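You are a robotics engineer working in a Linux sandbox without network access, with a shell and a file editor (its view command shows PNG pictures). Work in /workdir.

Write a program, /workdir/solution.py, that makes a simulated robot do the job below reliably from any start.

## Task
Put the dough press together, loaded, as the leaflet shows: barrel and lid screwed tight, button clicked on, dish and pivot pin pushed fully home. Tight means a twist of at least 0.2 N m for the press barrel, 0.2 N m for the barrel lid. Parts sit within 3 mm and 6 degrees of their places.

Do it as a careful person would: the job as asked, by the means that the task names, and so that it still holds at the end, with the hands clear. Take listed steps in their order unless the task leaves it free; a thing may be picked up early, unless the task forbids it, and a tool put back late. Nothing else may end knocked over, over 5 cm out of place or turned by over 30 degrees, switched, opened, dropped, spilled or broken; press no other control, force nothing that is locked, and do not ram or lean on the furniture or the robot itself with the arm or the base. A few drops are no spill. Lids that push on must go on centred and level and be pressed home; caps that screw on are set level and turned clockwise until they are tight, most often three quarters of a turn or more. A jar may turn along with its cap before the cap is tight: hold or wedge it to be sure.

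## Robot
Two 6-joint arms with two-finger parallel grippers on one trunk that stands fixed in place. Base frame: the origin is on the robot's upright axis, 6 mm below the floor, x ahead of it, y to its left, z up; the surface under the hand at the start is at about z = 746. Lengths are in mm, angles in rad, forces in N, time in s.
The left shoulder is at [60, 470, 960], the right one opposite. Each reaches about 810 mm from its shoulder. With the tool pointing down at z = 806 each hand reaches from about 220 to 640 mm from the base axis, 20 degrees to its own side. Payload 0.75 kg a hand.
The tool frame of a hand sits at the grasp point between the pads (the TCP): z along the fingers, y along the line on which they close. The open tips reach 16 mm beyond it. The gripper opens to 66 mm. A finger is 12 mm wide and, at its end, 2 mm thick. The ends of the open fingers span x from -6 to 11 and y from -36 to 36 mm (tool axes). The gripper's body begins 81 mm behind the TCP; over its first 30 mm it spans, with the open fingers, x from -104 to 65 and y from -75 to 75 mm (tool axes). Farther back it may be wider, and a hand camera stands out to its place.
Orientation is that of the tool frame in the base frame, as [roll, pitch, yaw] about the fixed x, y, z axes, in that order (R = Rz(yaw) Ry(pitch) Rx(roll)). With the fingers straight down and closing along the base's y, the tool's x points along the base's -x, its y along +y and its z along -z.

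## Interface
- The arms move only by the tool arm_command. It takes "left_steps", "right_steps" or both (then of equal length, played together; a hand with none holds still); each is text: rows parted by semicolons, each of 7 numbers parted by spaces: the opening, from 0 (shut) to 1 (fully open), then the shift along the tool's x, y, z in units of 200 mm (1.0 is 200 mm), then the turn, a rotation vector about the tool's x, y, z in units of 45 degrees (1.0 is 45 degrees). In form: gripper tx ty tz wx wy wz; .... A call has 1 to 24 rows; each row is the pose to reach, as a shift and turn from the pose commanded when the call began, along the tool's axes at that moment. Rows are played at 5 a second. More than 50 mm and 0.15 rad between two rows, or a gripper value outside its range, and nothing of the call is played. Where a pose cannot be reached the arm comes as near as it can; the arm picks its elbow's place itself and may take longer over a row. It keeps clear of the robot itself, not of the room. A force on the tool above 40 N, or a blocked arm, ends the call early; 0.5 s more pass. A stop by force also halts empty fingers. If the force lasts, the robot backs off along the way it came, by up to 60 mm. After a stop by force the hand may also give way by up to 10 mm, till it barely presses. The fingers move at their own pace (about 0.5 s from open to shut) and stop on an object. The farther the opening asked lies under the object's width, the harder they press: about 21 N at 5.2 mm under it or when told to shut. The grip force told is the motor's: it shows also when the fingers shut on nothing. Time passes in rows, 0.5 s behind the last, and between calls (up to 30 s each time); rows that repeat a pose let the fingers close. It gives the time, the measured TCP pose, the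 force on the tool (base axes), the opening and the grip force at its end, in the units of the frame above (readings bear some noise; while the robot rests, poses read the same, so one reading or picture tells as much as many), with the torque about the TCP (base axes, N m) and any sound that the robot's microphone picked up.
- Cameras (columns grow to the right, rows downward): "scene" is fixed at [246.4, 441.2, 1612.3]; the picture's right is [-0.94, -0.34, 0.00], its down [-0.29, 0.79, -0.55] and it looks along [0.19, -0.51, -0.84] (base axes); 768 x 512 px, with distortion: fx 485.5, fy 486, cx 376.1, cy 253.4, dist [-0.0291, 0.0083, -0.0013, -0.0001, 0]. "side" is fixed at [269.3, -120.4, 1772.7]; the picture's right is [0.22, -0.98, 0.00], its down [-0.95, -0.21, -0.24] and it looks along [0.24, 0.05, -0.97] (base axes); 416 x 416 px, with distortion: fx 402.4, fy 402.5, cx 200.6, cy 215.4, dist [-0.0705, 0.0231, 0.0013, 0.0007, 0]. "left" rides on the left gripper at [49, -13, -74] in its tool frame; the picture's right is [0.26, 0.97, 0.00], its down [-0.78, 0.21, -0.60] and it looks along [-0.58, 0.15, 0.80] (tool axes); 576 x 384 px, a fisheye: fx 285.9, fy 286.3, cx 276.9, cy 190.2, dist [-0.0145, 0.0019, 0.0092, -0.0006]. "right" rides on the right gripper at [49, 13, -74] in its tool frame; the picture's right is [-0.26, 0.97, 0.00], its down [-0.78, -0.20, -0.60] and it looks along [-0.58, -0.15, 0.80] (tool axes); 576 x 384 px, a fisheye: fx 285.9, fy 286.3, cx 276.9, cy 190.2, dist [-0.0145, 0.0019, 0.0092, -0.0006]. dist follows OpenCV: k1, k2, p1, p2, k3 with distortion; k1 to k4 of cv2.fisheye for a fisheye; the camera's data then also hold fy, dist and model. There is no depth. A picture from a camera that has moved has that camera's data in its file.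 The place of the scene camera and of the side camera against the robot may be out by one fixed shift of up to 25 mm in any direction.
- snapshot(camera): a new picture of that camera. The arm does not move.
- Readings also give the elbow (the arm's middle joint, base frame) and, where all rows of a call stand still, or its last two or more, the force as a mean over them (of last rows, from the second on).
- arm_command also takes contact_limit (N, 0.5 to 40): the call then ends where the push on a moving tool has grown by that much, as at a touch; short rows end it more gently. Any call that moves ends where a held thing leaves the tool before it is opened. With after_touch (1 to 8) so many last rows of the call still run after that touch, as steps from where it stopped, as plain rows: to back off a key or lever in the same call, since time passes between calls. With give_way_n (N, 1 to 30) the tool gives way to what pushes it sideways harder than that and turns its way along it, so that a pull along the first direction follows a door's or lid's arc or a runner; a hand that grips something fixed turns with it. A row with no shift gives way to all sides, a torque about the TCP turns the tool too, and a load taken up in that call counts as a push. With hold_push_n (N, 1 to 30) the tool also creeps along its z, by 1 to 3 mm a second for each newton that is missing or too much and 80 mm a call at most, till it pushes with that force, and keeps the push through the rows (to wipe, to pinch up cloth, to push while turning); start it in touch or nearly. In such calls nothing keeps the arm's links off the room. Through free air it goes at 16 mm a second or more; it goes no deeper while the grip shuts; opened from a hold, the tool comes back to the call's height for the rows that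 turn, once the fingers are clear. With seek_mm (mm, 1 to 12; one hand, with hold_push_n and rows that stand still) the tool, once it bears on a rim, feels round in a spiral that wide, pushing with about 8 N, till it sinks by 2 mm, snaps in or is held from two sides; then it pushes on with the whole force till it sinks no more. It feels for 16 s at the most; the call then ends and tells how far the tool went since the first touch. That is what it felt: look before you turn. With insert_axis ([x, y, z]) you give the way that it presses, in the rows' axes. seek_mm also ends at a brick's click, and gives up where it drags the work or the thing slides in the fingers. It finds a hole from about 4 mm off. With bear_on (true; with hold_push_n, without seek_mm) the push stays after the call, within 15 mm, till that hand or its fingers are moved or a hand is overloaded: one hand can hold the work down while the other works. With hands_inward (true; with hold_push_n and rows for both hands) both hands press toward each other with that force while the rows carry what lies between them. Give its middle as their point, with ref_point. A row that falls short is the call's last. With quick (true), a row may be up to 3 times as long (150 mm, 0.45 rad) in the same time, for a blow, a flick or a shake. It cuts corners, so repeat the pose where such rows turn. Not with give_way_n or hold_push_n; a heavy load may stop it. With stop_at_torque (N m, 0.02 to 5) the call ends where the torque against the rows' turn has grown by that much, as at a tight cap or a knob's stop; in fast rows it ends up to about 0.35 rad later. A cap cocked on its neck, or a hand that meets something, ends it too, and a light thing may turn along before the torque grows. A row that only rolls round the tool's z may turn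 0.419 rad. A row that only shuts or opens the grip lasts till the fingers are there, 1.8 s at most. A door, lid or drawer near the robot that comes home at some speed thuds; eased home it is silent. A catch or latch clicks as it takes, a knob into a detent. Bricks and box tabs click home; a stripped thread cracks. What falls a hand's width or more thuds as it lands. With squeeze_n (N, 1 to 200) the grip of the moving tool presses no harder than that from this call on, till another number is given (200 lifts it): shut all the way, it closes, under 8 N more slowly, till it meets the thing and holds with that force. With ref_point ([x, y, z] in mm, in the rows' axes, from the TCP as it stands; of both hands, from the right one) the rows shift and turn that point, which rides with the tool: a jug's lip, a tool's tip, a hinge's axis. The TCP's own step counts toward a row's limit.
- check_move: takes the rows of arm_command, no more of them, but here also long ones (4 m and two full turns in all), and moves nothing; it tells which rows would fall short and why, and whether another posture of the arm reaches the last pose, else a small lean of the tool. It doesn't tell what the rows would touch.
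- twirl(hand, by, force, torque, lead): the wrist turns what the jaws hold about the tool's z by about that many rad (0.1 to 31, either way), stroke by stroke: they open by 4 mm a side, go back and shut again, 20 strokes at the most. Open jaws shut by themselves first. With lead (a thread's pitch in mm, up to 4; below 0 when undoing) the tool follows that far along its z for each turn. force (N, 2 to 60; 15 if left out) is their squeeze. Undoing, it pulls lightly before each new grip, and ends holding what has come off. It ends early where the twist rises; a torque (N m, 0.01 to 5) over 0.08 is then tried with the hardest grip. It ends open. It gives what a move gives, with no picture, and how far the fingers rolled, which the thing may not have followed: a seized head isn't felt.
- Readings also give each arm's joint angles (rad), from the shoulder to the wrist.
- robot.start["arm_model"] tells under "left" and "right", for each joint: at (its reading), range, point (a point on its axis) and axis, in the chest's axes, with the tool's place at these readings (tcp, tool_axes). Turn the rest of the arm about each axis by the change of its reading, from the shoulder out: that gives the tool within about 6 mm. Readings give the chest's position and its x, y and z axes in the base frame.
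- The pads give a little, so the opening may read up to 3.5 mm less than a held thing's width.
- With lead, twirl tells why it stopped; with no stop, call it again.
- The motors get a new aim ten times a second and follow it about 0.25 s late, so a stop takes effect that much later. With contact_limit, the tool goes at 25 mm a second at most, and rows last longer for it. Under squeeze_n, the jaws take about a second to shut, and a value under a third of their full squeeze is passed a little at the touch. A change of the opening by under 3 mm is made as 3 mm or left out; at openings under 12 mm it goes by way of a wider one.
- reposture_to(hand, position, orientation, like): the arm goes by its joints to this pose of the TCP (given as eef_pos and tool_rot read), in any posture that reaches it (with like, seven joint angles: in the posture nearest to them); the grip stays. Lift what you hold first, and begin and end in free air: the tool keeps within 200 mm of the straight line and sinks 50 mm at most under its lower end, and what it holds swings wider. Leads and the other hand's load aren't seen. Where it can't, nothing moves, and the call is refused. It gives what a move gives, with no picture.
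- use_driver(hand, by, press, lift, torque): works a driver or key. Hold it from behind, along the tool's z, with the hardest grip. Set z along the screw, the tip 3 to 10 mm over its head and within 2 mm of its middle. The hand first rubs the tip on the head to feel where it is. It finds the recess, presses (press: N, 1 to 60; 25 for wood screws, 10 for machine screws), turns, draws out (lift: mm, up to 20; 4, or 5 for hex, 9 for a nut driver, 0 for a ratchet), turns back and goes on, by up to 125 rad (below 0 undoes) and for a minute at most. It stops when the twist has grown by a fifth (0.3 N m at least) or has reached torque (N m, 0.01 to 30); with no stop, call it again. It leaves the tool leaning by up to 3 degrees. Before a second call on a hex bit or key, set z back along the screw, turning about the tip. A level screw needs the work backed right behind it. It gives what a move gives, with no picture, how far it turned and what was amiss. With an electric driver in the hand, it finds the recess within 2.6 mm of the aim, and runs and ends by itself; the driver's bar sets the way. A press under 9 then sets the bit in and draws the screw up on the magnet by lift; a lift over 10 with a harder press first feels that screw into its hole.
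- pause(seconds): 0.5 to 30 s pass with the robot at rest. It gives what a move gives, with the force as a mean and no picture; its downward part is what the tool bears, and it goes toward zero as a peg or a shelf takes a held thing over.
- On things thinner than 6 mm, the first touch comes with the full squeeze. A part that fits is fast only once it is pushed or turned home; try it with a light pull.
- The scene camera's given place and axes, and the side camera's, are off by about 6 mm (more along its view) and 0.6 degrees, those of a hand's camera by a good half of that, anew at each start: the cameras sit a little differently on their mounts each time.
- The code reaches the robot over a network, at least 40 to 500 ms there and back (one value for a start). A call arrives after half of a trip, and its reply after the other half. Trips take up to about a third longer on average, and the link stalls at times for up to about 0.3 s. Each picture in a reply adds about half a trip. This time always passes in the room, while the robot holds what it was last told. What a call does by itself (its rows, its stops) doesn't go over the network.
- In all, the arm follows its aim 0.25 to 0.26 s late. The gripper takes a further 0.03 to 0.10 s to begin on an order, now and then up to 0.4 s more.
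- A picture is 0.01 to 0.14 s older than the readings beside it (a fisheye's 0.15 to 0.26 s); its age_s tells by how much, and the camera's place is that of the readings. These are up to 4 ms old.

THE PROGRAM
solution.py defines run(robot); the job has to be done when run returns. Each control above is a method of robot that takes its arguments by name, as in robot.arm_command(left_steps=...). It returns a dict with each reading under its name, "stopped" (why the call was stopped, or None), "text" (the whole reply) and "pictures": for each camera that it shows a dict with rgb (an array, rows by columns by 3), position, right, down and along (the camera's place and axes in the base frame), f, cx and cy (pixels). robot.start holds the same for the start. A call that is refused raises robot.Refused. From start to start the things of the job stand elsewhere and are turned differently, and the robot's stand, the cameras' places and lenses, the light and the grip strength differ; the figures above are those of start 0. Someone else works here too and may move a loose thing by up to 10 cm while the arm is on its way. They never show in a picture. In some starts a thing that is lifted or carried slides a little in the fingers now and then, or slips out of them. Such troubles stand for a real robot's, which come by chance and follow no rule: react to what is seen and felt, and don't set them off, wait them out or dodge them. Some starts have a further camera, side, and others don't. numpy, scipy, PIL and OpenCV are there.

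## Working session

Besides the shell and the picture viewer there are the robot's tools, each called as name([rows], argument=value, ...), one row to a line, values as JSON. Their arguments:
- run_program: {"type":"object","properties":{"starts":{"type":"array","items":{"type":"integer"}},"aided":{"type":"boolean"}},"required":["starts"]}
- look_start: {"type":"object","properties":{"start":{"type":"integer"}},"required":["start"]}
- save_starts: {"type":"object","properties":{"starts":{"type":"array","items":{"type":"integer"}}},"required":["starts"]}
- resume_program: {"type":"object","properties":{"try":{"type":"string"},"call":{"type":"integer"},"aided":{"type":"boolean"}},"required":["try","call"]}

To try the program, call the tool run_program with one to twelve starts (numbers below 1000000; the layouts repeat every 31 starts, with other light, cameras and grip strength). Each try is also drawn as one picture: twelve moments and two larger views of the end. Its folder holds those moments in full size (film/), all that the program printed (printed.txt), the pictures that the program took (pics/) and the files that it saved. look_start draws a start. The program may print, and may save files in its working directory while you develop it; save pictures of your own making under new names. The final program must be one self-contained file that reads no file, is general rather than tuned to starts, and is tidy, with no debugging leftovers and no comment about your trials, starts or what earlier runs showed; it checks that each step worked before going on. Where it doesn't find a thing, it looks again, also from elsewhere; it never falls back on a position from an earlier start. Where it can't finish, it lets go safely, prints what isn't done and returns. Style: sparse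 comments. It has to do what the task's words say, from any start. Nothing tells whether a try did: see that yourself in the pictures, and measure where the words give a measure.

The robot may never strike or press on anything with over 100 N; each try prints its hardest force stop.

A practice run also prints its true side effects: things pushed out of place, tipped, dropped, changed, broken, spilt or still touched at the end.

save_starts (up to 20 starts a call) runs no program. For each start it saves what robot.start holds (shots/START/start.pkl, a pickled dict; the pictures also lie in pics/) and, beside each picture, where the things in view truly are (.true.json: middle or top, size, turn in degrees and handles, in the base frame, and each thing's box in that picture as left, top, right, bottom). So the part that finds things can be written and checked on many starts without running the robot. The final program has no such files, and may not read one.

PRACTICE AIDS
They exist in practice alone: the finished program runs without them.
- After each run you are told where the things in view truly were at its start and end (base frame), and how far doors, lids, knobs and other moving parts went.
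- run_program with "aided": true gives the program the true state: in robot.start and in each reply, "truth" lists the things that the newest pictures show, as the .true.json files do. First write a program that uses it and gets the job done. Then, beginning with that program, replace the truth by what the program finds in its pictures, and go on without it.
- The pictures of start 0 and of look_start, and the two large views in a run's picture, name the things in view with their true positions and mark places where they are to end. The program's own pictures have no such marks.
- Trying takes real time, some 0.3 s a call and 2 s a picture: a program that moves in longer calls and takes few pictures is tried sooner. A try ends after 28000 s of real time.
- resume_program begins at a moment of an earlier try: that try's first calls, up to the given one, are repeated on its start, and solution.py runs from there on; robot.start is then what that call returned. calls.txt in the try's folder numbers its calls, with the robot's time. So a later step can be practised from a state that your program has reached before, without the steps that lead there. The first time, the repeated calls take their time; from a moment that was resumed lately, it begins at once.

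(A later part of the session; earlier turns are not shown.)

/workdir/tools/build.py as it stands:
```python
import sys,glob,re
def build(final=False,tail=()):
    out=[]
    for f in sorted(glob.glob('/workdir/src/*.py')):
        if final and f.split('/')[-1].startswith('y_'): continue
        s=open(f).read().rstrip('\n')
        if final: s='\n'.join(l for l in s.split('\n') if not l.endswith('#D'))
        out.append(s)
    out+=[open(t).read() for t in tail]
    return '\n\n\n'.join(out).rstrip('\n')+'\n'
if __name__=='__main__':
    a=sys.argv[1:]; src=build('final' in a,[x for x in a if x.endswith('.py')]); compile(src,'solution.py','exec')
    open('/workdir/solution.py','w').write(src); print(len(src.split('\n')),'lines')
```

```bash
cd /workdir && cat src/k_steps.py
```

```text
# ---------------------------------------------------------------- fitting a part to the press

SEATS = {DISH: shift(0, -23.6, 16.1), DIE: shift(z=65.3), BARREL: shift(z=100), DOUGH: shift(z=80), PLUNGER: shift(z=120.5),
         LID: shift(z=131.7), BUTTON: shift(z=169.3), LEVER: PIVOT @ inv(LEVER_HOLE), PIN: PIVOT @ rz(np.pi / 2) @ shift(-5)}
# Offsets from the seat, in the stand's frame: where the part is brought to, where it meets the press, where it is let go.
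WAYS = {thing: np.outer(heights, UP) for thing, heights in (
    (DIE, (34, 4, 0)), (BARREL, (48, 18, 4)), (DOUGH, (88, 58, 36)), (PLUNGER, (48, 18, 0)), (LID, (76, 46, 5)),
    (BUTTON, (39, 9, 0)))}
WAYS[DISH] = np.array([(0, -78, 38), (0, -66, 3), (0, -18, -2)])
WAYS[LEVER] = np.array([(-36, 0, 30), (-22, 0, 6), (0, 0, 6)])
WAYS[PIN] = np.array([(0, -55, 20), (0, -34, 0), (0, 0, 0)])
POKES = {DISH: pinches((0, -62, 11), (90, 270), TILTS[:3]), BUTTON: pinches((0, 0, 21), range(0, 360, 15), TILTS[:2]),
         PIN: pinches((-32, 0, 0), [0], TILTS[1:6])}
INWARD, CLEAR = np.array([0., 1., 0.]), 65 * UP
MIDWAY = np.array([320, 0])


def seating(bench, thing):
    """Gives a function of arm and grasp that tells the cost and the tool pose of seating the part; and the least cost."""
    ends = [end for end in (np.eye(4), FLIP) if end[2, 2] not in bench.wrong_ends[-1:]] if thing is BARREL else [np.eye(4)]
    seats, way = np.concatenate([bench.stand @ SEATS[thing] @ end @ thing.twins for end in ends]), WAYS[thing] @ bench.stand[:3, :3].T
    known = {(arm, id(grasp)): best_tool(bench, arm, thing, grasp, seats, way) for arm, grasp in itertools.product(bench.arms, thing.grasps)}
    return lambda arm, grasp: known[arm, id(grasp)], min(map(first, known.values()))


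def handy(bench, thing):
    """What a spot on the table should be like to bring the part from there to its seat, at once or after a new grip."""
    def onward(arm, grasp):
        extra = min(seated(arm, other)[0] + 5 * (other is not grasp) for other in thing.grasps) - least
        return 2 * extra if extra < 10 else np.inf

    seated, least = seating(bench, thing)
    return [(LANE, bench.stand)] * (DISH not in bench.fitted), MIDWAY + bench.whim, onward if least < np.inf else None


def put_by(bench, arm):
    set_down(bench, arm, find_spot(bench, arm.held, [(0, arm, carrying(arm, np.eye(4)))], *handy(bench, arm.held))[1])


def fetch(bench, thing):
    """Picks the part up with a grasp that suits its seat, if need be by way of a better place on the table.

    Gives the arm, and the seat turned as suits that arm.
    """
    seated, least = seating(bench, thing)
    for patience in (4, 8, 16, 99, 99):
        takes = grips(bench, thing, bench.loose[thing])
        cost, *take = min(((cost + 2 * seated(*take[:2])[0], *take) for cost, *take in takes), key=first, default=[np.inf])
        if cost < 2 * least + patience:
            arm, grasp, _ = take
            note('FETCH', thing.name, arm.side, 'tilt', deg(np.arctan2(grasp[2, 0], -grasp[2, 2])), 'cost', cost, 'seat', seated(arm, grasp)[0], least)  #D
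            pick(bench, thing, *take)
            return arm, inv(bench.stand) @ seated(arm, grasp)[1] @ inv(grasp)
        try:
            if takes:
                set_aside(bench, thing, *handy(bench, thing))
            else:
                draw_nearer(bench, thing)
        except Blocked:
            if cost == np.inf or thing not in bench.loose:
                raise
    raise Blocked(f'no way to bring the {thing.name} to its place')


def sight(bench, arm):
    """Measures the held part and the press in one picture; gives the stand's pose as this arm must take it here."""
    view = View(bench, arm)
    if arm.held:
        view.find_held()
    for spread in ((1.5, 1.5, 1.5, .35, .35, .35), (6, 6, 2, .4, .4, 4)):
        fit = view.find_press(spread)
        if fit.score > .5:
            return fit.world
    raise Trouble('the stand is not where it was')


def line_up(bench, arm, seat):
    """Brings the held part to rest just short of where it meets the press; gives the tool pose that would seat it."""
    start, entry, end = WAYS[arm.held]
    back = unit(entry - end)
    bench.travel(arm, carrying(arm, bench.stand @ moved(seat, start)))
    arm.haven = carrying(arm, bench.stand @ moved(seat, entry + 14 * back))
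    arm.glide(arm.haven, 6, .6)
    for gap in (9, 4):
        stand = sight(bench, arm)
        arm.glide(carrying(arm, stand @ moved(seat, entry + gap * back)), 2, .6)
    arm.glide(carrying(arm, stand @ moved(seat, entry + 2 * back)), 2, .6)
    tell(arm.held)  #D
    return carrying(arm, stand @ seat)


def slide_in(bench, arm, seat, way, slack, *feeding):
    """Feeds the held part in sideways; gives the tool pose that seats it, wherever the stand has been pushed to by then."""
    if not feed(arm, moved(line_up(bench, arm, seat), WAYS[arm.held][2]), way, *feeding):
        raise Trouble(f'the {arm.held.name} does not go in')
    view = View(bench, arm)
    fit = max((view.find_press((spread, spread, 2, .4, .4, spread / 2)) for spread in (2, 10)), key=lambda fit: fit.merit)
    tool = carrying(arm, fit.world @ seat)
    note('DEPTH', arm.held.name, (tool - arm.tool())[:3, 3] @ way, fit.score)  #D
    if fit.score < .5 or (tool - arm.tool())[:3, 3] @ way > slack:
        raise Trouble(f'the stand gave way to the {arm.held.name}')
    return tool


def press_home(arm, way, firmness, most, push=0):
    """Pushes on till the tool stays firmness mm behind its aim."""
    start = arm.tool(arm.aim)
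    for depth in np.arange(2.5, most, 2.5):
        aim = moved(start, way * depth)
        if arm.solve(aim) is None or -arm.glide(aim, 2, push=way * push) @ way > firmness:
            break


@contextlib.contextmanager
def poking(bench, thing, way, short):
    """Sets an arm's fingertips before a part that is up to short mm from its seat, and takes them away afterwards."""
    offsets = np.array([30 * UP, 0 * UP, 8 * way]) - (short + 8) * way
    cost, arm, touch = min(((best_tool(bench, arm, thing, touch, [bench.stand @ SEATS[thing]], offsets @ bench.stand[:3, :3].T)[0], arm, touch)
                            for arm, touch in itertools.product(bench.arms, POKES[thing])), key=first)
    if cost == np.inf:
        raise Blocked(f'the {thing.name} is out of reach')
    arm.opening, touch = OPEN / 2, SEATS[thing] @ touch
    bench.travel(arm, bench.stand @ moved(touch, offsets[0]))
    stand, arm.opening = sight(bench, arm), thing.width / 3
    for offset in (offsets[1] + 12 * UP, offsets[1], -3 * way):
        arm.glide(stand @ moved(touch, offset), 4, .3)
    yield arm
    arm.glide(stand @ moved(touch, -8 * way), 4)
    arm.glide(arm.haven, 10, .3)


def inspect(bench, thing, spread, tilts=(50, 40, 30)):
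    """Looks at a fitted part from beside the column; gives its pose in the stand's frame."""
    def askew(arm, azimuth):
        return abs(np.cos(arm.bearing(bench.stand[:, 3]) + rad(azimuth) - heading(bench.stand))) + abs(azimuth) / 100

    def seen(view, stand, wider=1):
        fit = view.find(thing.shape, view.camera @ stand @ seat, np.multiply(spread, wider), frame(seat.T, thing.middle), [thing])
        return fit.score, inv(stand) @ fit.pose, view, stand

    seat, sides = bench.fitted[thing], sorted(itertools.product(bench.arms, (0, -20, 20, -40, 40)), key=lambda side: askew(*side))
    views = (view for tilt in tilts for arm, azimuth in sides
             for view in views_of(bench, place(bench.stand @ seat, thing.middle), [(azimuth, tilt, 200)], [arm]))
    finds = []
    for view in itertools.islice(views, 3):
        stand = view.find(STAND.shape, bench.stand, (4, 4, 2, .4, .4, 4), shift(20, 0, 60), [STAND])
        if stand.score > .55:
            bench.calibration.disturb(2, .03)
            bench.calibration.update(view.arm, stand)
            finds.append(seen(view, stand.pose))
            if finds[-1][0] > .65:
                break
    if not finds:
        raise Trouble('the stand is not where it was')
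    score, pose, *_ = max(finds, key=first)
    note('SEEN', thing.name, place(pose - seat, thing.middle), deg(untwist(pose @ inv(seat))[3:]), score); tell(thing, STAND)  #D
    if score < .45:
        unfit(bench, thing, max((seen(*find[2:], wider=4) for find in finds), key=first)[1])
    return pose


def offset_seen(bench, thing, *looks):
    return place(inspect(bench, thing, *looks) - bench.fitted[thing], thing.middle)


def unfit(bench, thing, pose):
    bench.loose[thing] = bench.stand @ pose
    note('UNFIT', place(pose, thing.middle), deg(untwist(pose @ inv(bench.fitted[thing]))[3:]))  #D
    del bench.fitted[thing]
    raise Trouble(f'the {thing.name} is not in its place')


def let_go(bench, arm, seat, way=None):
    thing = arm.held
    bench.fitted[thing] = seat @ rz(heading(arm.grasp @ arm.hold) if thing is DIE else 0)
    release(arm, thing.opening, way)
    tell(thing)  #D


def lower(bench, thing, *depths):
    """Sets a round part down along the press's axis, unless it is there already."""
    if thing not in bench.fitted:
        arm, seat = fetch(bench, thing)
        if not feed(arm, line_up(bench, arm, seat), -UP, 0 * UP, *depths) and thing is not DIE:
            raise Trouble(f'the {thing.name} does not go in')
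        let_go(bench, arm, seat, CLEAR)


def screwing(bench, height):
    """The cost, the arm and the tool's pose in the stand's frame halfway through a stroke."""
    options = [(arm, aimed(UP * height, rad(azimuth), 0)) for arm in bench.arms for azimuth in (0, 180)]
    return min(((strain(arm, bench.stand @ moved(rz(rad([40, -40, 0])) @ tool, np.outer([0, 0, 30], UP))).max(), arm, tool)
                for arm, tool in options), key=first)


def tighten(arm):
    """Raises the twist little by little; tells whether it became high or stayed so."""
    twists = []
    for least in (-1, 0, .1, .15, .2, .2, .2):
        arm.send([arm.order + np.eye(6)[5] * .03] * 2)
        twists.append(arm.torque)
        if not least < arm.torque < .45:
            break
    note('TIGHTEN', np.array(twists), arm.width)  #D
    return arm.torque >= .45 or min(twists[-3:]) > .32


def rise_of(bench, thing):
    return offset_seen(bench, thing, (1, 1, 5, 1, 1, .1))[2]


def screw(bench, thing):
    """Turns a part clockwise, in strokes that keep the fingers off the column; tells whether it came tight."""
    seat, rise = bench.fitted[thing], np.clip(rise_of(bench, thing), 0, 9)
    _, arm, middle = screwing(bench, place(seat, thing.points)[:, 2].max() + 7)
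    arm.opening = OPEN
    bench.travel(arm, bench.stand @ shift(z=rise + 30) @ middle)
    arm.glide(bench.stand @ shift(z=rise + 22) @ middle, 5, .4)
    try:
        bench.fitted[thing] = moved(seat, rise * UP)
        start, tight = sight(bench, arm) @ rz(rad(40)) @ middle, False
    finally:
        bench.fitted[thing] = seat
    arm.glide(shift(z=rise + 10) @ start, 12, .4)
    for stroke in range(15):
        arm.settle(shift(z=max(rise - stroke / 2, 0)) @ start, 14)
        arm.grip(0)
        if not thing.fills(arm.width):
            raise Trouble(f'the grip missed the {thing.name}')
        try:
            arm.follow([arm.aim + np.eye(6)[5] * rad(angle) for angle in range(4, 73, 4)], stop_at_torque=.24)
            note('stroke', arm.torque, arm.width)  #D
            tight = arm.torque > .2 and tighten(arm)
        except Stopped:
            tight = tighten(arm)
        tell(thing, STAND)  #D
        if tight:
            break
        arm.relax()
        arm.grip(OPEN)
        arm.recover()
    release(arm, OPEN, CLEAR)
    if tight and rise_of(bench, thing) > 1.5:
        raise Trouble(f'the {thing.name} is not screwed home')
    return tight


# ---------------------------------------------------------------- the steps of the leaflet

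def dish_is_home(bench, within):
    return abs(offset_seen(bench, DISH, (2, 6, 1, .5, .5, 2), (15, 28, 5, 40))[1:]).max() < within


def slide_dish_in(bench):
    if DISH not in bench.fitted:
        arm, seat = fetch(bench, DISH)
        tool = line_up(bench, arm, seat)
        for offset in ((0, -54, -2), WAYS[DISH][2]):
            arm.glide(moved(tool, bench.stand[:3, :3] @ offset), 4)
        let_go(bench, arm, seat)
    for firmness in (4, 7, 10):
        with poking(bench, DISH, INWARD, 22) as arm:
            press_home(arm, bench.stand[:3, 1], firmness, 2 * firmness + 8)
        if dish_is_home(bench, 1.3):
            return
    raise Trouble('the dish does not go home')


def seat_die(bench):
    lower(bench, DIE, 1.5, 2)
    offset = offset_seen(bench, DIE, (1.5, 1.5, 2, 1.5, 1.5, 20), (12, 22, 2))
    if norm(offset) > 2.5:
        unfit(bench, DIE, moved(bench.fitted[DIE], offset))


def screw_barrel_on(bench):
    """Only one end takes the thread; where the barrel slides right down or turns freely, it is turned over."""
    for _ in range(3):
        if BARREL not in bench.fitted:
            arm, seat = fetch(bench, BARREL)
            tool, foot = line_up(bench, arm, seat), -38 * seat[2, 2] * UP
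            if not feed(arm, tool, -UP, foot, 2.5, 12):
                raise Trouble('the barrel does not go on')
            if (arm.tool() - tool)[2, 3] < 3 and len(bench.wrong_ends) != 1 and feed(arm, arm.haven, UP, foot, 6):
                bench.wrong_ends.append(np.sign(seat[2, 2]))
                put_by(bench, arm)
                continue
            let_go(bench, arm, seat)
        if screw(bench, BARREL):
            return
        seat = bench.fitted.pop(BARREL)
        bench.loose[BARREL] = bench.stand @ seat
        bench.wrong_ends.append(np.sign(seat[2, 2]))
    raise Trouble('the barrel does not come tight')


def load_dough(bench):
    """The roll is let go halfway in, since the fingers do not fit into the barrel."""
    lower(bench, DOUGH, 41, 48, 4.5)
    inspect(bench, DOUGH, (2, 2, 3, 1, 1, .1), (-5, 6, 16))


def insert_plunger(bench):
    lower(bench, PLUNGER, 4, 7)
    offset = offset_seen(bench, PLUNGER, (1, 1, 8, 2, 2, .1))
    if offset[2] > 8:
        unfit(bench, PLUNGER, moved(bench.fitted[PLUNGER], offset))


def screw_lid_on(bench):
    lower(bench, LID, 7.5, 9)
    if not screw(bench, LID):
        raise Trouble('the lid does not come tight')


def click_button_on(bench):
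    """The push goes through the dough, which bears a brief one without a dent."""
    def clicked():
        return any('snap' in arm.heard for arm in bench.arms)

    lower(bench, BUTTON, 4, 5.5)
    inspect(bench, BUTTON, (1.5, 1.5, 3, 2, 2, .1))
    with poking(bench, BUTTON, -UP, 5) as arm:
        for depth, rows in ((32, 1), (39, 1), (46, 1), (46, 2), (46, 3)):
            if not clicked():
                arm.jab(-depth * UP, rows)
                note('JAB', depth, arm.heard); tell(PLUNGER)  #D
    if not clicked():
        raise Trouble('the button does not click')


def rolling(bench, pose):
    """The cost, half the turn and the grip with which the lever can be twisted by its round rod."""
    rods = pinches((-46, 0, 0), (0, 180), TILTS, -2)
    return min(((cost + best_tool(bench, arm, LEVER, grasp, [pose @ roll @ roll])[0], roll, arm, grasp, tool) for roll in rx(rad([-34, 34]))
                for cost, arm, grasp, tool in grips(bench, LEVER, pose, [roll.T @ rod for rod in rods])
                if arm.line(tool, pose @ roll @ roll @ grasp, 8)), key=first, default=[np.inf])


def roll_lever_over(bench, arm):
    """Lays the held lever down where there is room, and stands it on a narrow face."""
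    spots = (spot for spot in free_spots(bench, LEVER, [], MIDWAY + bench.whim)
             if best_tool(bench, arm, LEVER, inv(arm.hold), [spot])[0] < 8 and rolling(bench, spot)[0] < 12)
    spot = min(itertools.islice(spots, 6), key=lambda spot: rolling(bench, spot)[0], default=None)
    if spot is None:
        raise Blocked('the lever cannot be rolled over')
    _, roll, roller, grasp, tool = rolling(bench, spot)
    set_down(bench, arm, spot)
    take_hold(bench, LEVER, roller, grasp, tool)
    for turn in (roll, roll @ roll):
        roller.glide(shift(z=3) @ bench.loose[LEVER] @ turn @ grasp)
    release(roller, 24)


def fetch_lever(bench):
    for _ in range(3):
        arm, seat = fetch(bench, LEVER)
        if not holds_lever_flat(arm):
            return arm, seat
        roll_lever_over(bench, arm)
    raise Trouble('the lever lies on its side')


def lay_lever_in(bench):
    if LEVER not in bench.fitted:
        (arm, seat), way = fetch_lever(bench), bench.stand[:3, 0]
        tool = slide_in(bench, arm, seat, way, 12, (96, 0, 0), 4, 8, 3.6)
        for along in range(3, 15, 2):
            if -arm.glide(moved(tool, along * way + 4 * UP), 2) @ way > 1.5:
                break
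            tell(LEVER)  #D
        for more, height in ((.5, 2), (.5, 0), (-.5, -3)):
            arm.glide(moved(tool, (along + more) * way + height * UP), 2)
            tell(LEVER)  #D
        let_go(bench, arm, seat)
    pose = inspect(bench, LEVER, (3, .7, 2, .3, 2, 1))
    if norm((pose @ LEVER_HOLE - PIVOT)[::2, 3]) > 2.5:
        unfit(bench, LEVER, pose)


def push_pin_home(bench):
    way = bench.stand[:3, 1]
    if PIN not in bench.fitted:
        arm, seat = fetch(bench, PIN)
        slide_in(bench, arm, seat, way, 18, (25, 0, 0), 1, 3, 4.5, 5)
        let_go(bench, arm, seat, 20 * UP - 20 * way)
    for briskness in (0, 18, 26):
        short = -offset_seen(bench, PIN, (1, 6, .8, 2, .1, 4), (5, 18, 30))[1]
        if short < 1:
            return
        with poking(bench, PIN, INWARD, short) as arm:
            if briskness:
                arm.jab(way * briskness, 3)
            else:
                press_home(arm, way, 4, 8, 12)
    raise Trouble('the pin does not go home')


def check_dish(bench):
    """The work on the press can shake the dish out a little."""
    if DISH not in bench.fitted or not dish_is_home(bench, 1.7):
        slide_dish_in(bench)
```

```bash
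cd /workdir && python3 tools/build.py dev/t_run.py && time python3 dev/plan_all.py 9 && cat dev/t_run.py && cat src/m_run.py
```

```text
2398 lines
9 ok 6+15s sim 702 [368 -24 -98] S S . dis(l-0 0.1) die(l-22 0.3) <bar bar(l45 0.8) ~bar bar(l-135 0.8) dou(l-12 0.2) plu(l-12 0.2) lid(r-12 0.2) but(l-22 0.2) lev(r15 0.5) pin(r-12 0.3)
import glob as _g
_run, _attempt, _Bench = run, attempt, Bench


def attempt(bench, step, *more):
    _attempt(bench, step, *more)
    bench.left.send([bench.left.order])
    names = lambda d: {t.name: p for t, p in d.items()}
    arms = [{k: v for k, v in vars(a).items() if k not in ('robot', 'reply', 'partner', 'held', 'picture')} for a in bench.arms]
    rest = {k: v for k, v in vars(bench).items() if k not in ('robot', 'arms', 'left', 'right', 'loose', 'fitted', 'calibration')}
    t = bench.left.reply['t']
    pickle.dump(dict(step=step.__name__, calls=CALLS[0], key=np.r_[bench.left.q, bench.right.q], t=t, arms=arms, loose=names(bench.loose), fitted=names(bench.fitted), rest=rest,
                     state=bench.calibration.state, cov=bench.calibration.covariance) | dict(rest=rest | dict(ground=(bench.ground.solid.ends, bench.ground.at))), open(f'cp_{CALLS[0]}_{step.__name__}.pkl', 'wb'))
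    note('CHECKPOINT', step.__name__, t, 'cpu', time.process_time()); save_log()


def run(robot):
    global Bench, wake
    robot = Counting(robot)
    if robot.start['t'] > 1:
        robot.start.setdefault('pictures', {})
        for s in ('left', 'right'):
            robot.start['pictures'][s] = pickle.load(open('/workdir/shots/0/start.pkl', 'rb'))['pictures'][s]
        bench = _Bench(robot); key = np.r_[bench.left.q, bench.right.q]
        cp = min((pickle.load(open(f, 'rb')) for f in _g.glob('/workdir/runs/*/cp_*.pkl') if open(f, 'rb').read(1)), key=lambda c: 100 * abs(c['key'] - key).max() + abs(c['t'] - robot.start['t']))
        note('RESUME', cp['step'], cp['t'], robot.start['t'], abs(cp['key'] - key).max() * 1000)
        by = {t.name: t for t in NAMES}; CALLS[0] = cp['calls']
        for a, d in zip(bench.arms, cp['arms']):
            vars(a).update(d); a.adrift = True
        cp['rest'].pop('either_end', 0); vars(bench).update(cp['rest']); bench.ground = Placed(Box('none', *bench.ground[0].T), bench.ground[1])
        bench.loose, bench.fitted = ({by[k]: v for k, v in cp[w].items()} for w in ('loose', 'fitted'))
        bench.calibration.state, bench.calibration.covariance = cp['state'], cp['cov']
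        Bench, wake = lambda robot: bench, lambda bench: None
        for name in list(STEPS):
            if STEPS.pop(name).__name__ == cp['step']: break
    try:
        _run(robot)
    except Exception as e:
        import traceback; note(traceback.format_exc()); print('FAILED', repr(e))
    if TRUTH:
        robot.snapshot(camera='scene'); note('FINAL'); tell(STAND, *SEATS)
    save_log()
# ---------------------------------------------------------------- the whole job

STEPS = {'placing the stand': place_stand, 'the dish': slide_dish_in, 'the die': seat_die, 'the barrel': screw_barrel_on,
         'the dough': load_dough, 'the plunger': insert_plunger, 'the lid': screw_lid_on, 'the button': click_button_on,
         'the lever': lay_lever_in, 'the pin': push_pin_home, 'the last look at the dish': check_dish}


def wake(bench):
    for arm in bench.arms[::-1]:
        mounted = find_mount(arm, arm.picture)
        arm.restart(arm.solve(aimed((340, -440 * arm.sign, bench.table + 315), 0, 0)))
        note('mount', mounted)  #D
        if not mounted:
            find_mount(arm, View(bench, arm).picture)


def take_stock(bench):
    """Measures the stand with both arms, seeking it anew where it has gone, and then finds the loose things."""
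    for _ in range(4):
        if all(measure_stand(bench, [arm], 2 if bench.ground else 5) for arm in bench.arms):
            return look_around(bench)
        bench.calibration.disturb(25, .2, find_stand(bench) @ inv(bench.stand))
    raise Trouble('the stand cannot be measured')


def fallen(bench, thing, pose):
    return moved(pose, UP * (bench.table - place(pose, thing.points)[:, 2].min()))


def back_off(bench):
    """Brings the hands into free air, and puts down what they carry."""
    for arm in bench.arms:
        if arm.held and not arm.held.fills(arm.width):
            bench.loose[arm.held] = fallen(bench, arm.held, arm.tool() @ arm.hold)
            arm.held, arm.burden = None, 0
        if not arm.held and arm.opening == 0 and arm.width > 4:
            arm.relax()
            arm.grip(min(OPEN, arm.width + 18))
        if arm.haven is not None:
            arm.glide(arm.haven, 6)
    for arm in bench.arms:
        if arm.held:
            put_by(bench, arm)


def lay_down(bench, arm):
    """Lowers what the hand still holds straight down till it rests, and lets go."""
    tool = arm.tool()
    with contextlib.suppress(Trouble):
        for depth in np.arange(5, tool[2, 3] - bench.table, 5):
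            if arm.glide(shift(z=-depth) @ tool)[2] > 5:
                break
    release(arm, arm.held.opening)


def attempt(bench, step, fresh):
    for left in range(6)[::-1]:
        try:
            if fresh:
                back_off(bench)
                take_stock(bench)
            return step(bench)
        except Exception as trouble:
            note('TROUBLE', repr(trouble), where(trouble))  #D
            fresh = True
            if not left:
                raise


def run(robot):
    bench, left = Bench(robot), list(STEPS)
    try:
        wake(bench)
        while left:
            note('=====', left[0])  #D
            attempt(bench, STEPS[left[0]], bench.ground is None)
            left.pop(0)
    except Exception as trouble:
        print(f'Gave up because {trouble}. Not done: {", ".join(left)}.')
        with contextlib.suppress(Trouble, robot.Refused):
            back_off(bench)
    for arm in bench.arms:
        with contextlib.suppress(Trouble, robot.Refused):
            if arm.held:
                lay_down(bench, arm)
            bench.park(arm)
real	0m22.124s
user	0m21.862s
sys	0m0.148s
```

run_program(starts=[118,119,120,121,122,123,124,125,126,127,128,129], aided=true)

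```text
start 118: the program ran to its end; ended at 1305 s after 677 calls; force stops 0; side effects: none; picture: runs/067_start118/film.png
truly, at the start (base frame, mm): dough press stand middle [519.0, 12.0, 846.0], turned -4.0 degrees; catch dish middle [365.0, 284.0, 752.0], turned -130.0 degrees; noodle die middle [475.0, 156.0, 750.0], turned 107.0 degrees; dough roll middle [540.0, 264.0, 768.0], turned -99.0 degrees; plunger middle [348.0, -295.0, 772.0], turned 32.0 degrees; press lever middle [558.0, -208.0, 754.0], turned -77.0 degrees; pivot pin middle [445.0, -247.0, 757.0], turned -123.0 degrees; press barrel middle [327.0, 64.0, 772.0], turned 82.0 degrees; barrel lid middle [360.0, -166.0, 753.0], turned 78.0 degrees; thrust button middle [286.0, 150.0, 751.0], turned 67.0 degrees; pin cradle middle [442.0, -246.0, 751.0], turned -121.0 degrees; dough saucer middle [540.0, 264.0, 750.0], turned -99.0 degrees
truly, at the end (base frame, mm): dough press stand middle [434.0, 104.0, 846.0], turned -21.0 degrees; catch dish middle [408.0, 96.0, 767.0], turned -21.0 degrees; noodle die middle [414.0, 116.0, 815.0], turned -41.0 degrees; dough roll middle [415.0, 117.0, 842.0], turned -126.0 degrees; plunger middle [415.0, 117.0, 890.0], turned 148.0 degrees; press lever middle [400.0, 122.0, 935.0], turned -21.0 degrees; pivot pin middle [479.0, 85.0, 936.0], turned -23.0 degrees; press barrel middle [415.0, 116.0, 843.0], turned -142.0 degrees; barrel lid middle [415.0, 116.0, 885.0], turned 179.0 degrees; thrust button middle [415.0, 117.0, 919.0], turned 89.0 degrees; folded teal t-shirt middle [530.0, 505.0, 773.0]; pink tray middle [340.0, -573.0, 758.0], turned -95.0 degrees; folded grey t-shirt middle [524.0, 500.0, 753.0]; blue tiffin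 tin middle [545.0, -495.0, 764.0], turned -5.0 degrees; pin cradle middle [443.0, -246.0, 751.0], turned -121.0 degrees; dough saucer middle [540.0, 264.0, 750.0], turned -99.0 degrees

start 119: the program ran to its end; ended at 1200 s after 643 calls; force stops 0; side effects: none; picture: runs/067_start119/film.png
truly, at the start (base frame, mm): dough press stand middle [512.0, 53.0, 851.0], turned 156.0 degrees; catch dish middle [356.0, 345.0, 757.0], turned 25.0 degrees; noodle die middle [329.0, 93.0, 756.0], turned -178.0 degrees; dough roll middle [479.0, 257.0, 773.0], turned -93.0 degrees; plunger middle [320.0, -271.0, 777.0], turned 105.0 degrees; press lever middle [561.0, -183.0, 760.0], turned -109.0 degrees; pivot pin middle [443.0, -124.0, 762.0], turned -126.0 degrees; press barrel middle [286.0, 229.0, 777.0], turned 15.0 degrees; barrel lid middle [273.0, -185.0, 758.0], turned -110.0 degrees; thrust button middle [310.0, -18.0, 757.0], turned 130.0 degrees; dough saucer middle [479.0, 257.0, 755.0], turned -93.0 degrees; pin cradle middle [440.0, -123.0, 756.0], turned -125.0 degrees
truly, at the end (base frame, mm): dough press stand middle [367.0, 85.0, 851.0], turned -99.0 degrees; catch dish middle [355.0, 109.0, 772.0], turned 81.0 degrees; noodle die middle [376.0, 107.0, 821.0], turned 66.0 degrees; dough roll middle [378.0, 107.0, 847.0], turned -122.0 degrees; plunger middle [376.0, 107.0, 895.0], turned -41.0 degrees; press lever middle [379.0, 122.0, 940.0], turned -99.0 degrees; pivot pin middle [360.0, 37.0, 942.0], turned -100.0 degrees; press barrel middle [376.0, 107.0, 849.0], turned 33.0 degrees; barrel lid middle [376.0, 107.0, 891.0], turned -156.0 degrees; thrust button middle [376.0, 107.0, 924.0], turned -178.0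 degrees; folded teal t-shirt middle [469.0, 552.0, 778.0]; pink tray middle [323.0, -533.0, 763.0], turned -92.0 degrees; folded grey t-shirt middle [463.0, 546.0, 758.0]; blue tiffin tin middle [525.0, -447.0, 769.0], turned -2.0 degrees; dough saucer middle [479.0, 257.0, 755.0], turned -93.0 degrees; tiffin lid middle [518.0, -607.0, 762.0], turned -92.0 degrees

start 120: the program ran to its end; ended at 1241 s after 565 calls; force stops 0; side effects: none; picture: runs/067_start120/film.png
truly, at the start (base frame, mm): dough press stand middle [410.0, -26.0, 845.0], turned 1.0 degrees; catch dish middle [326.0, 221.0, 751.0], turned 113.0 degrees; noodle die middle [613.0, -63.0, 749.0], turned 18.0 degrees; dough roll middle [485.0, 190.0, 767.0], turned -117.0 degrees; plunger middle [266.0, 82.0, 771.0], turned 29.0 degrees; press lever middle [580.0, -207.0, 753.0], turned -78.0 degrees; pivot pin middle [389.0, -176.0, 756.0], turned -85.0 degrees; press barrel middle [592.0, 121.0, 771.0], turned -87.0 degrees; barrel lid middle [462.0, -383.0, 752.0], turned -76.0 degrees; thrust button middle [258.0, -101.0, 750.0], turned 148.0 degrees; dough saucer middle [485.0, 190.0, 749.0], turned -117.0 degrees; pin cradle middle [386.0, -177.0, 750.0], turned -84.0 degrees
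truly, at the end (base frame, mm): dough press stand middle [436.0, 36.0, 845.0], turned -33.0 degrees; catch dish middle [409.0, 34.0, 766.0], turned 147.0 degrees; noodle die middle [420.0, 52.0, 814.0], turned 13.0 degrees; dough roll middle [422.0, 51.0, 841.0], turned -135.0 degrees; plunger middle [420.0, 53.0, 890.0], turned 39.0 degrees; press lever middle [407.0, 61.0, 935.0], turned -33.0 degrees; pivot pin middle [477.0, 9.0, 935.0], turned -34.0 degrees; press barrel middle [420.0, 52.0, 842.0], turned -169.0 degrees; barrel lid middle [420.0, 52.0, 884.0], turned 10.0 degrees; thrust button middle [420.0, 53.0, 918.0], turned -155.0 degrees; folded teal t-shirt middle [461.0, 472.0, 772.0]; folded grey t-shirt middle [455.0, 465.0, 752.0]; pink tray middle [353.0, -618.0, 757.0], turned -90.0 degrees; blue tiffin tin middle [552.0, -525.0, 763.0], turned 0.0 degrees; dough saucer middle [485.0, 190.0, 749.0], turned -117.0 degrees; pin cradle middle [385.0, -178.0, 750.0], turned -84.0 degrees

start 121: the program ran to its end; ended at 1422 s after 726 calls; force stops 3, the hardest at 40 N; side effects: none; picture: runs/067_start121/film.png
truly, at the start (base frame, mm): dough press stand middle [315.0, 261.0, 845.0], turned -13.0 degrees; catch dish middle [292.0, 403.0, 750.0], turned 76.0 degrees; noodle die middle [568.0, 102.0, 749.0], turned -113.0 degrees; dough roll middle [459.0, 458.0, 767.0], turned -88.0 degrees; plunger middle [288.0, 103.0, 770.0], turned -86.0 degrees; press lever middle [435.0, 52.0, 753.0], turned -58.0 degrees; pivot pin middle [326.0, -24.0, 756.0], turned -90.0 degrees; press barrel middle [559.0, 343.0, 770.0], turned -134.0 degrees; barrel lid middle [327.0, -107.0, 751.0], turned -7.0 degrees; thrust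 button middle [510.0, -84.0, 750.0], turned 83.0 degrees; pin cradle middle [323.0, -25.0, 750.0], turned -89.0 degrees; blue tiffin tin middle [532.0, -307.0, 763.0], turned -1.0 degrees; dough saucer middle [459.0, 458.0, 748.0], turned -88.0 degrees; pink tray middle [333.0, -399.0, 757.0], turned -91.0 degrees
truly, at the end (base frame, mm): dough press stand middle [420.0, 89.0, 845.0], turned -60.0 degrees; catch dish middle [396.0, 99.0, 765.0], turned 120.0 degrees; noodle die middle [413.0, 111.0, 814.0], turned -90.0 degrees; dough roll middle [413.0, 110.0, 841.0], turned -131.0 degrees; plunger middle [414.0, 111.0, 889.0], turned -69.0 degrees; press lever middle [407.0, 125.0, 934.0], turned -60.0 degrees; pivot pin middle [445.0, 46.0, 935.0], turned -61.0 degrees; press barrel middle [414.0, 111.0, 842.0], turned 60.0 degrees; barrel lid middle [414.0, 111.0, 884.0], turned 9.0 degrees; thrust button middle [413.0, 111.0, 917.0], turned 23.0 degrees; pink tray middle [333.0, -399.0, 757.0], turned -91.0 degrees; dough saucer middle [459.0, 458.0, 748.0], turned -88.0 degrees; tiffin lid middle [530.0, -467.0, 756.0], turned -91.0 degrees; blue tiffin tin middle [532.0, -307.0, 763.0], turned -1.0 degrees; folded teal t-shirt middle [444.0, 690.0, 771.0]; folded grey t-shirt middle [439.0, 684.0, 751.0]

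start 122: the program ran to its end; ended at 1009 s after 553 calls; force stops 0; side effects: none; picture: runs/067_start122/film.png
truly, at the start (base frame, mm): dough press stand middle [272.0, 86.0, 841.0], turned -115.0 degrees; catch dish middle [282.0, 280.0, 746.0], turned 4.0 degrees; noodle die middle [531.0, 47.0, 745.0], turned 111.0 degrees; dough roll middle [399.0, 336.0, 763.0], turned -86.0 degrees; plunger middle [434.0, -12.0, 766.0], turned 152.0 degrees; press lever middle [527.0, -173.0, 749.0], turned -85.0 degrees; pivot pin middle [368.0, -197.0, 752.0], turned -130.0 degrees; press barrel middle [461.0, 222.0, 766.0], turned 87.0 degrees; barrel lid middle [315.0, -93.0, 747.0], turned 37.0 degrees; thrust button middle [410.0, -81.0, 746.0], turned 100.0 degrees; blue tiffin tin middle [467.0, -425.0, 759.0], turned -5.0 degrees; tiffin lid middle [454.0, -584.0, 752.0], turned -95.0 degrees; pink tray middle [262.0, -503.0, 753.0], turned -95.0 degrees; pin cradle middle [365.0, -196.0, 746.0], turned -129.0 degrees; dough saucer middle [399.0, 336.0, 744.0], turned -86.0 degrees
truly, at the end (base frame, mm): dough press stand middle [334.0, 65.0, 841.0], turned -115.0 degrees; catch dish middle [328.0, 92.0, 761.0], turned 65.0 degrees; noodle die middle [348.0, 83.0, 810.0], turned 94.0 degrees; dough roll middle [347.0, 82.0, 837.0], turned -158.0 degrees; plunger middle [348.0, 84.0, 885.0], turned 156.0 degrees; press lever middle [355.0, 97.0, 930.0], turned -115.0 degrees; pivot pin middle [311.0, 21.0, 931.0], turned -115.0 degrees; press barrel middle [348.0, 84.0, 838.0], turned 33.0 degrees; barrel lid middle [348.0, 84.0, 880.0], turned -16.0 degrees; thrust button middle [348.0, 84.0, 914.0], turned 74.0 degrees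; blue tiffin tin middle [467.0, -425.0, 759.0], turned -5.0 degrees; dough saucer middle [399.0, 336.0, 744.0], turned -86.0 degrees; folded teal t-shirt middle [451.0, 575.0, 767.0]; pink tray middle [262.0, -503.0, 753.0], turned -95.0 degrees; folded grey t-shirt middle [445.0, 570.0, 747.0]; tiffin lid middle [454.0, -584.0, 752.0], turned -95.0 degrees

start 123: the program ran to its end; ended at 1129 s after 636 calls; force stops 0; side effects: none; picture: runs/067_start123/film.png
truly, at the start (base frame, mm): dough press stand middle [556.0, 106.0, 848.0], turned -158.0 degrees; catch dish middle [372.0, 16.0, 753.0], turned 47.0 degrees; noodle die middle [304.0, 224.0, 752.0], turned 149.0 degrees; dough roll middle [559.0, 272.0, 770.0], turned -103.0 degrees; plunger middle [334.0, -227.0, 773.0], turned -13.0 degrees; press lever middle [630.0, -173.0, 756.0], turned -107.0 degrees; pivot pin middle [513.0, -132.0, 759.0], turned -110.0 degrees; press barrel middle [353.0, 355.0, 773.0], turned -123.0 degrees; barrel lid middle [393.0, -124.0, 754.0], turned -74.0 degrees; thrust button middle [480.0, -207.0, 753.0], turned 161.0 degrees; pin cradle middle [510.0, -132.0, 753.0], turned -108.0 degrees
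truly, at the end (base frame, mm): dough press stand middle [387.0, 55.0, 848.0], turned -104.0 degrees; catch dish middle [376.0, 79.0, 768.0], turned 76.0 degrees; noodle die middle [397.0, 76.0, 817.0], turned -103.0 degrees; dough roll middle [397.0, 73.0, 844.0], turned -163.0 degrees; plunger middle [396.0, 76.0, 892.0], turned -163.0 degrees; press lever middle [401.0, 91.0, 937.0], turned -104.0 degrees; pivot pin middle [375.0, 7.0, 938.0], turned -105.0 degrees; press barrel middle [397.0, 76.0, 845.0], turned 46.0 degrees; barrel lid middle [397.0, 76.0, 887.0], turned -157.0 degrees; thrust button middle [396.0, 76.0, 921.0], turned -122.0 degrees; pink tray middle [430.0, -531.0, 760.0], turned -87.0 degrees; folded teal t-shirt middle [471.0, 563.0, 774.0]; folded grey t-shirt middle [466.0, 556.0, 754.0]; dough saucer middle [559.0, 272.0, 751.0], turned -103.0 degrees; blue tiffin tin middle [623.0, -426.0, 766.0], turned 3.0 degrees; tiffin lid middle [631.0, -586.0, 759.0], turned -87.0 degrees

start 124: the program ran to its end; ended at 1487 s after 762 calls; force stops 0; side effects: none; picture: runs/067_start124/film.png
truly, at the start (base frame, mm): dough press stand middle [558.0, -52.0, 849.0], turned -101.0 degrees; catch dish middle [458.0, 271.0, 755.0], turned -40.0 degrees; noodle die middle [495.0, 123.0, 753.0], turned 66.0 degrees; dough roll middle [599.0, 165.0, 771.0], turned -88.0 degrees; plunger middle [412.0, -390.0, 775.0], turned 133.0 degrees; press lever middle [608.0, -270.0, 757.0], turned -75.0 degrees; pivot pin middle [510.0, -209.0, 760.0], turned -115.0 degrees; press barrel middle [376.0, -3.0, 775.0], turned 116.0 degrees; barrel lid middle [410.0, -109.0, 756.0], turned 169.0 degrees; thrust button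 middle [627.0, 77.0, 754.0], turned 143.0 degrees; pin cradle middle [508.0, -210.0, 754.0], turned -114.0 degrees; dough saucer middle [599.0, 165.0, 753.0], turned -88.0 degrees
truly, at the end (base frame, mm): dough press stand middle [442.0, 37.0, 849.0], turned -63.0 degrees; catch dish middle [418.0, 49.0, 770.0], turned -63.0 degrees; noodle die middle [437.0, 58.0, 818.0], turned -62.0 degrees; dough roll middle [439.0, 59.0, 845.0], turned -104.0 degrees; plunger middle [436.0, 59.0, 893.0], turned 81.0 degrees; press lever middle [430.0, 73.0, 938.0], turned -63.0 degrees; pivot pin middle [464.0, -7.0, 939.0], turned -65.0 degrees; press barrel middle [436.0, 59.0, 847.0], turned 66.0 degrees; barrel lid middle [436.0, 59.0, 888.0], turned 49.0 degrees; thrust button middle [436.0, 59.0, 922.0], turned 98.0 degrees; folded teal t-shirt middle [549.0, 467.0, 776.0]; folded grey t-shirt middle [543.0, 461.0, 756.0]; pink tray middle [430.0, -621.0, 761.0], turned -91.0 degrees; blue tiffin tin middle [630.0, -530.0, 767.0], turned -1.0 degrees; pin cradle middle [509.0, -208.0, 754.0], turned -114.0 degrees; dough saucer middle [599.0, 165.0, 753.0], turned -88.0 degrees

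start 125: the program ran to its end; ended at 1017 s after 578 calls; force stops 0; side effects: none; picture: runs/067_start125/film.png
truly, at the start (base frame, mm): dough press stand middle [454.0, 145.0, 837.0], turned -36.0 degrees; catch dish middle [336.0, 417.0, 743.0], turned 70.0 degrees; noodle die middle [281.0, 46.0, 741.0], turned 34.0 degrees; dough roll middle [475.0, 403.0, 759.0], turned -81.0 degrees; plunger middle [328.0, -47.0, 763.0], turned -103.0 degrees; press lever middle [507.0, -109.0, 745.0], turned -78.0 degrees; pivot pin middle [433.0, -94.0, 748.0], turned -84.0 degrees; press barrel middle [238.0, 292.0, 763.0], turned -14.0 degrees; barrel lid middle [265.0, -144.0, 744.0], turned -89.0 degrees; thrust button middle [606.0, -121.0, 742.0], turned 138.0 degrees; pin cradle middle [431.0, -95.0, 742.0], turned -83.0 degrees; blue tiffin tin middle [542.0, -358.0, 755.0], turned 6.0 degrees; dough saucer middle [475.0, 403.0, 741.0], turned -81.0 degrees; pink tray middle [355.0, -474.0, 749.0], turned -84.0 degrees; leaflet middle [726.0, 107.0, 867.0], turned -83.0 degrees
truly, at the end (base frame, mm): dough press stand middle [434.0, 110.0, 837.0], turned -26.0 degrees; catch dish middle [406.0, 105.0, 758.0], turned 154.0 degrees; noodle die middle [416.0, 124.0, 806.0], turned -56.0 degrees; dough roll middle [416.0, 123.0, 833.0], turned -106.0 degrees; plunger middle [416.0, 124.0, 881.0], turned -87.0 degrees; press lever middle [402.0, 131.0, 926.0], turned -25.0 degrees; pivot pin middle [478.0, 88.0, 927.0], turned -27.0 degrees; press barrel middle [416.0, 124.0, 834.0], turned -160.0 degrees; barrel lid middle [416.0, 124.0, 876.0], turned 49.0 degrees; thrust button middle [416.0, 124.0, 910.0], turned 131.0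 degrees; pink tray middle [355.0, -474.0, 749.0], turned -84.0 degrees; dough saucer middle [475.0, 403.0, 741.0], turned -81.0 degrees; folded teal t-shirt middle [338.0, 621.0, 764.0]; folded grey t-shirt middle [334.0, 614.0, 744.0]; blue tiffin tin middle [542.0, -358.0, 755.0], turned 6.0 degrees; tiffin lid middle [559.0, -518.0, 748.0], turned -84.0 degrees

start 126: the program ran to its end; ended at 1381 s after 678 calls; force stops 0; side effects: none; picture: runs/067_start126/film.png
truly, at the start (base frame, mm): dough press stand middle [506.0, 50.0, 850.0], turned -79.0 degrees; catch dish middle [509.0, 222.0, 756.0], turned -85.0 degrees; noodle die middle [361.0, 18.0, 755.0], turned -51.0 degrees; dough roll middle [627.0, 330.0, 772.0], turned -107.0 degrees; plunger middle [425.0, -94.0, 776.0], turned -1.0 degrees; press lever middle [646.0, -95.0, 759.0], turned -97.0 degrees; pivot pin middle [559.0, -219.0, 761.0], turned -120.0 degrees; press barrel middle [668.0, 106.0, 776.0], turned 60.0 degrees; barrel lid middle [357.0, -194.0, 757.0], turned 122.0 degrees; thrust button middle [361.0, 188.0, 756.0], turned 142.0 degrees; pin cradle middle [556.0, -219.0, 755.0], turned -119.0 degrees; pink tray middle [423.0, -498.0, 762.0], turned -93.0 degrees; blue tiffin tin middle [625.0, -413.0, 768.0], turned -3.0 degrees; dough saucer middle [627.0, 330.0, 754.0], turned -107.0 degrees
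truly, at the end (base frame, mm): dough press stand middle [419.0, 26.0, 850.0], turned -56.0 degrees; catch dish middle [392.0, 37.0, 771.0], turned -56.0 degrees; noodle die middle [411.0, 48.0, 820.0], turned 52.0 degrees; dough roll middle [413.0, 49.0, 846.0], turned -165.0 degrees; plunger middle [411.0, 49.0, 894.0], turned -29.0 degrees; press lever middle [403.0, 61.0, 939.0], turned -56.0 degrees; pivot pin middle [446.0, -15.0, 940.0], turned -58.0 degrees; press barrel middle [411.0, 48.0, 848.0], turned 73.0 degrees; barrel lid middle [411.0, 48.0, 889.0], turned -71.0 degrees; thrust button middle [411.0, 49.0, 923.0], turned 153.0 degrees; pink tray middle [423.0, -498.0, 762.0], turned -93.0 degrees; folded teal t-shirt middle [575.0, 586.0, 777.0]; folded grey t-shirt middle [569.0, 581.0, 757.0]; blue tiffin tin middle [625.0, -413.0, 768.0], turned -3.0 degrees; dough saucer middle [627.0, 330.0, 754.0], turned -107.0 degrees; tiffin lid middle [617.0, -572.0, 761.0], turned -93.0 degrees

start 127: the program ran to its end; ended at 1336 s after 670 calls; force stops 0; side effects: none; picture: runs/067_start127/film.png
truly, at the start (base frame, mm): dough press stand middle [478.0, 78.0, 851.0], turned -113.0 degrees; catch dish middle [317.0, 337.0, 757.0], turned -101.0 degrees; noodle die middle [448.0, 323.0, 756.0], turned 70.0 degrees; dough roll middle [470.0, 469.0, 773.0], turned -81.0 degrees; plunger middle [329.0, 77.0, 777.0], turned -89.0 degrees; press lever middle [635.0, -22.0, 760.0], turned -84.0 degrees; pivot pin middle [533.0, -101.0, 762.0], turned -75.0 degrees; press barrel middle [576.0, 359.0, 777.0], turned 70.0 degrees; barrel lid middle [411.0, -94.0, 758.0], turned 22.0 degrees; thrust button middle [340.0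, -27.0, 757.0], turned 124.0 degrees; pin cradle middle [531.0, -103.0, 756.0], turned -74.0 degrees; pink tray middle [458.0, -396.0, 763.0], turned -83.0 degrees; dough saucer middle [470.0, 469.0, 755.0], turned -81.0 degrees; blue tiffin tin middle [644.0, -279.0, 769.0], turned 7.0 degrees
truly, at the end (base frame, mm): dough press stand middle [403.0, 54.0, 851.0], turned -87.0 degrees; catch dish middle [386.0, 77.0, 772.0], turned -87.0 degrees; noodle die middle [407.0, 76.0, 821.0], turned -179.0 degrees; dough roll middle [404.0, 77.0, 847.0], turned -149.0 degrees; plunger middle [407.0, 76.0, 895.0], turned -57.0 degrees; press lever middle [408.0, 92.0, 940.0], turned -89.0 degrees; pivot pin middle [279.0, 27.0, 758.0], turned -87.0 degrees; press barrel middle [407.0, 76.0, 849.0], turned 44.0 degrees; barrel lid middle [407.0, 76.0, 890.0], turned 22.0 degrees; thrust button middle [407.0, 77.0, 924.0], turned 158.0 degrees; pink tray middle [458.0, -396.0, 763.0], turned -83.0 degrees; dough saucer middle [470.0, 469.0, 755.0], turned -81.0 degrees; folded teal t-shirt middle [431.0, 698.0, 778.0]; folded grey t-shirt middle [426.0, 691.0, 758.0]; tiffin lid middle [662.0, -438.0, 762.0], turned -83.0 degrees; blue tiffin tin middle [644.0, -279.0, 769.0], turned 7.0 degrees
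Gave up because no place to move the pin to. Not done: the pin, the last look at the dish.

start 128: the program ran to its end; ended at 1382 s after 735 calls; force stops 0; side effects: none; picture: runs/067_start128/film.png
truly, at the start (base frame, mm): dough press stand middle [474.0, 119.0, 835.0], turned -156.0 degrees; catch dish middle [423.0, 331.0, 740.0], turned 158.0 degrees; noodle die middle [318.0, 210.0, 739.0], turned 140.0 degrees; dough roll middle [557.0, 281.0, 757.0], turned -96.0 degrees; plunger middle [332.0, -106.0, 760.0], turned 17.0 degrees; press lever middle [610.0, -126.0, 743.0], turned -89.0 degrees; pivot pin middle [327.0, -196.0, 746.0], turned -101.0 degrees; press barrel middle [648.0, 35.0, 761.0], turned -93.0 degrees; barrel lid middle [464.0, -76.0, 741.0], turned 65.0 degrees; thrust button middle [377.0, -46.0, 740.0], turned 82.0 degrees; pin cradle middle [324.0, -197.0, 740.0], turned -100.0 degrees; dough saucer middle [557.0, 281.0, 738.0], turned -96.0 degrees; blue tiffin tin middle [547.0, -478.0, 753.0], turned -6.0 degrees; pink tray middle [340.0, -550.0, 747.0], turned -96.0 degrees
truly, at the end (base frame, mm): dough press stand middle [398.0, 34.0, 835.0], turned -100.0 degrees; catch dish middle [385.0, 57.0, 755.0], turned 80.0 degrees; noodle die middle [406.0, 55.0, 804.0], turned -92.0 degrees; dough roll middle [407.0, 53.0, 831.0], turned -159.0 degrees; plunger middle [407.0, 55.0, 879.0], turned 7.0 degrees; press lever middle [410.0, 71.0, 924.0], turned -100.0 degrees; pivot pin middle [389.0, -15.0, 925.0], turned -101.0 degrees; press barrel middle [407.0, 55.0, 832.0], turned -6.0 degrees; barrel lid middle [407.0, 55.0, 874.0], turned 122.0 degrees; thrust button middle [407.0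, 55.0, 908.0], turned -19.0 degrees; pink tray middle [340.0, -550.0, 747.0], turned -96.0 degrees; blue tiffin tin middle [547.0, -478.0, 753.0], turned -6.0 degrees; folded teal t-shirt middle [560.0, 522.0, 761.0]; folded grey t-shirt middle [554.0, 517.0, 741.0]; dough saucer middle [557.0, 281.0, 738.0], turned -96.0 degrees; tiffin lid middle [529.0, -637.0, 746.0], turned -96.0 degrees

start 129: the program ran to its end; ended at 1253 s after 675 calls; force stops 0; side effects: none; picture: runs/067_start129/film.png
truly, at the start (base frame, mm): dough press stand middle [428.0, 53.0, 847.0], turned 84.0 degrees; catch dish middle [521.0, 240.0, 752.0], turned 94.0 degrees; noodle die middle [342.0, 374.0, 751.0], turned -101.0 degrees; dough roll middle [462.0, 365.0, 769.0], turned -96.0 degrees; plunger middle [297.0, 159.0, 772.0], turned -87.0 degrees; press lever middle [552.0, -161.0, 755.0], turned -99.0 degrees; pivot pin middle [456.0, -167.0, 758.0], turned -126.0 degrees; press barrel middle [378.0, 245.0, 772.0], turned -93.0 degrees; barrel lid middle [273.0, -168.0, 753.0], turned 11.0 degrees; thrust button middle [275.0, 43.0, 752.0], turned 93.0 degrees; pin cradle middle [454.0, -166.0, 752.0], turned -125.0 degrees; dough saucer middle [462.0, 365.0, 750.0], turned -96.0 degrees; blue tiffin tin middle [514.0, -404.0, 765.0], turned -5.0 degrees
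truly, at the end (base frame, mm): dough press stand middle [453.0, 53.0, 847.0], turned -29.0 degrees; catch dish middle [427.0, 49.0, 767.0], turned 151.0 degrees; noodle die middle [436.0, 69.0, 816.0], turned -179.0 degrees; dough roll middle [437.0, 69.0, 843.0], turned -135.0 degrees; plunger middle [436.0, 69.0, 891.0], turned -69.0 degrees; press lever middle [422.0, 76.0, 936.0], turned -28.0 degrees; pivot pin middle [496.0, 29.0, 937.0], turned -30.0 degrees; press barrel middle [436.0, 69.0, 844.0], turned -143.0 degrees; barrel lid middle [436.0, 69.0, 886.0], turned 60.0 degrees; thrust button middle [436.0, 69.0, 919.0], turned 139.0 degrees; pink tray middle [308.0, -481.0, 759.0], turned -95.0 degrees; dough saucer middle [462.0, 365.0, 750.0], turned -96.0 degrees; blue tiffin tin middle [514.0, -404.0, 765.0], turned -5.0 degrees; tiffin lid middle [500.0, -564.0, 758.0], turned -95.0 degrees; folded teal t-shirt middle [502.0, 596.0, 773.0]; folded grey t-shirt middle [496.0, 590.0, 753.0]
```

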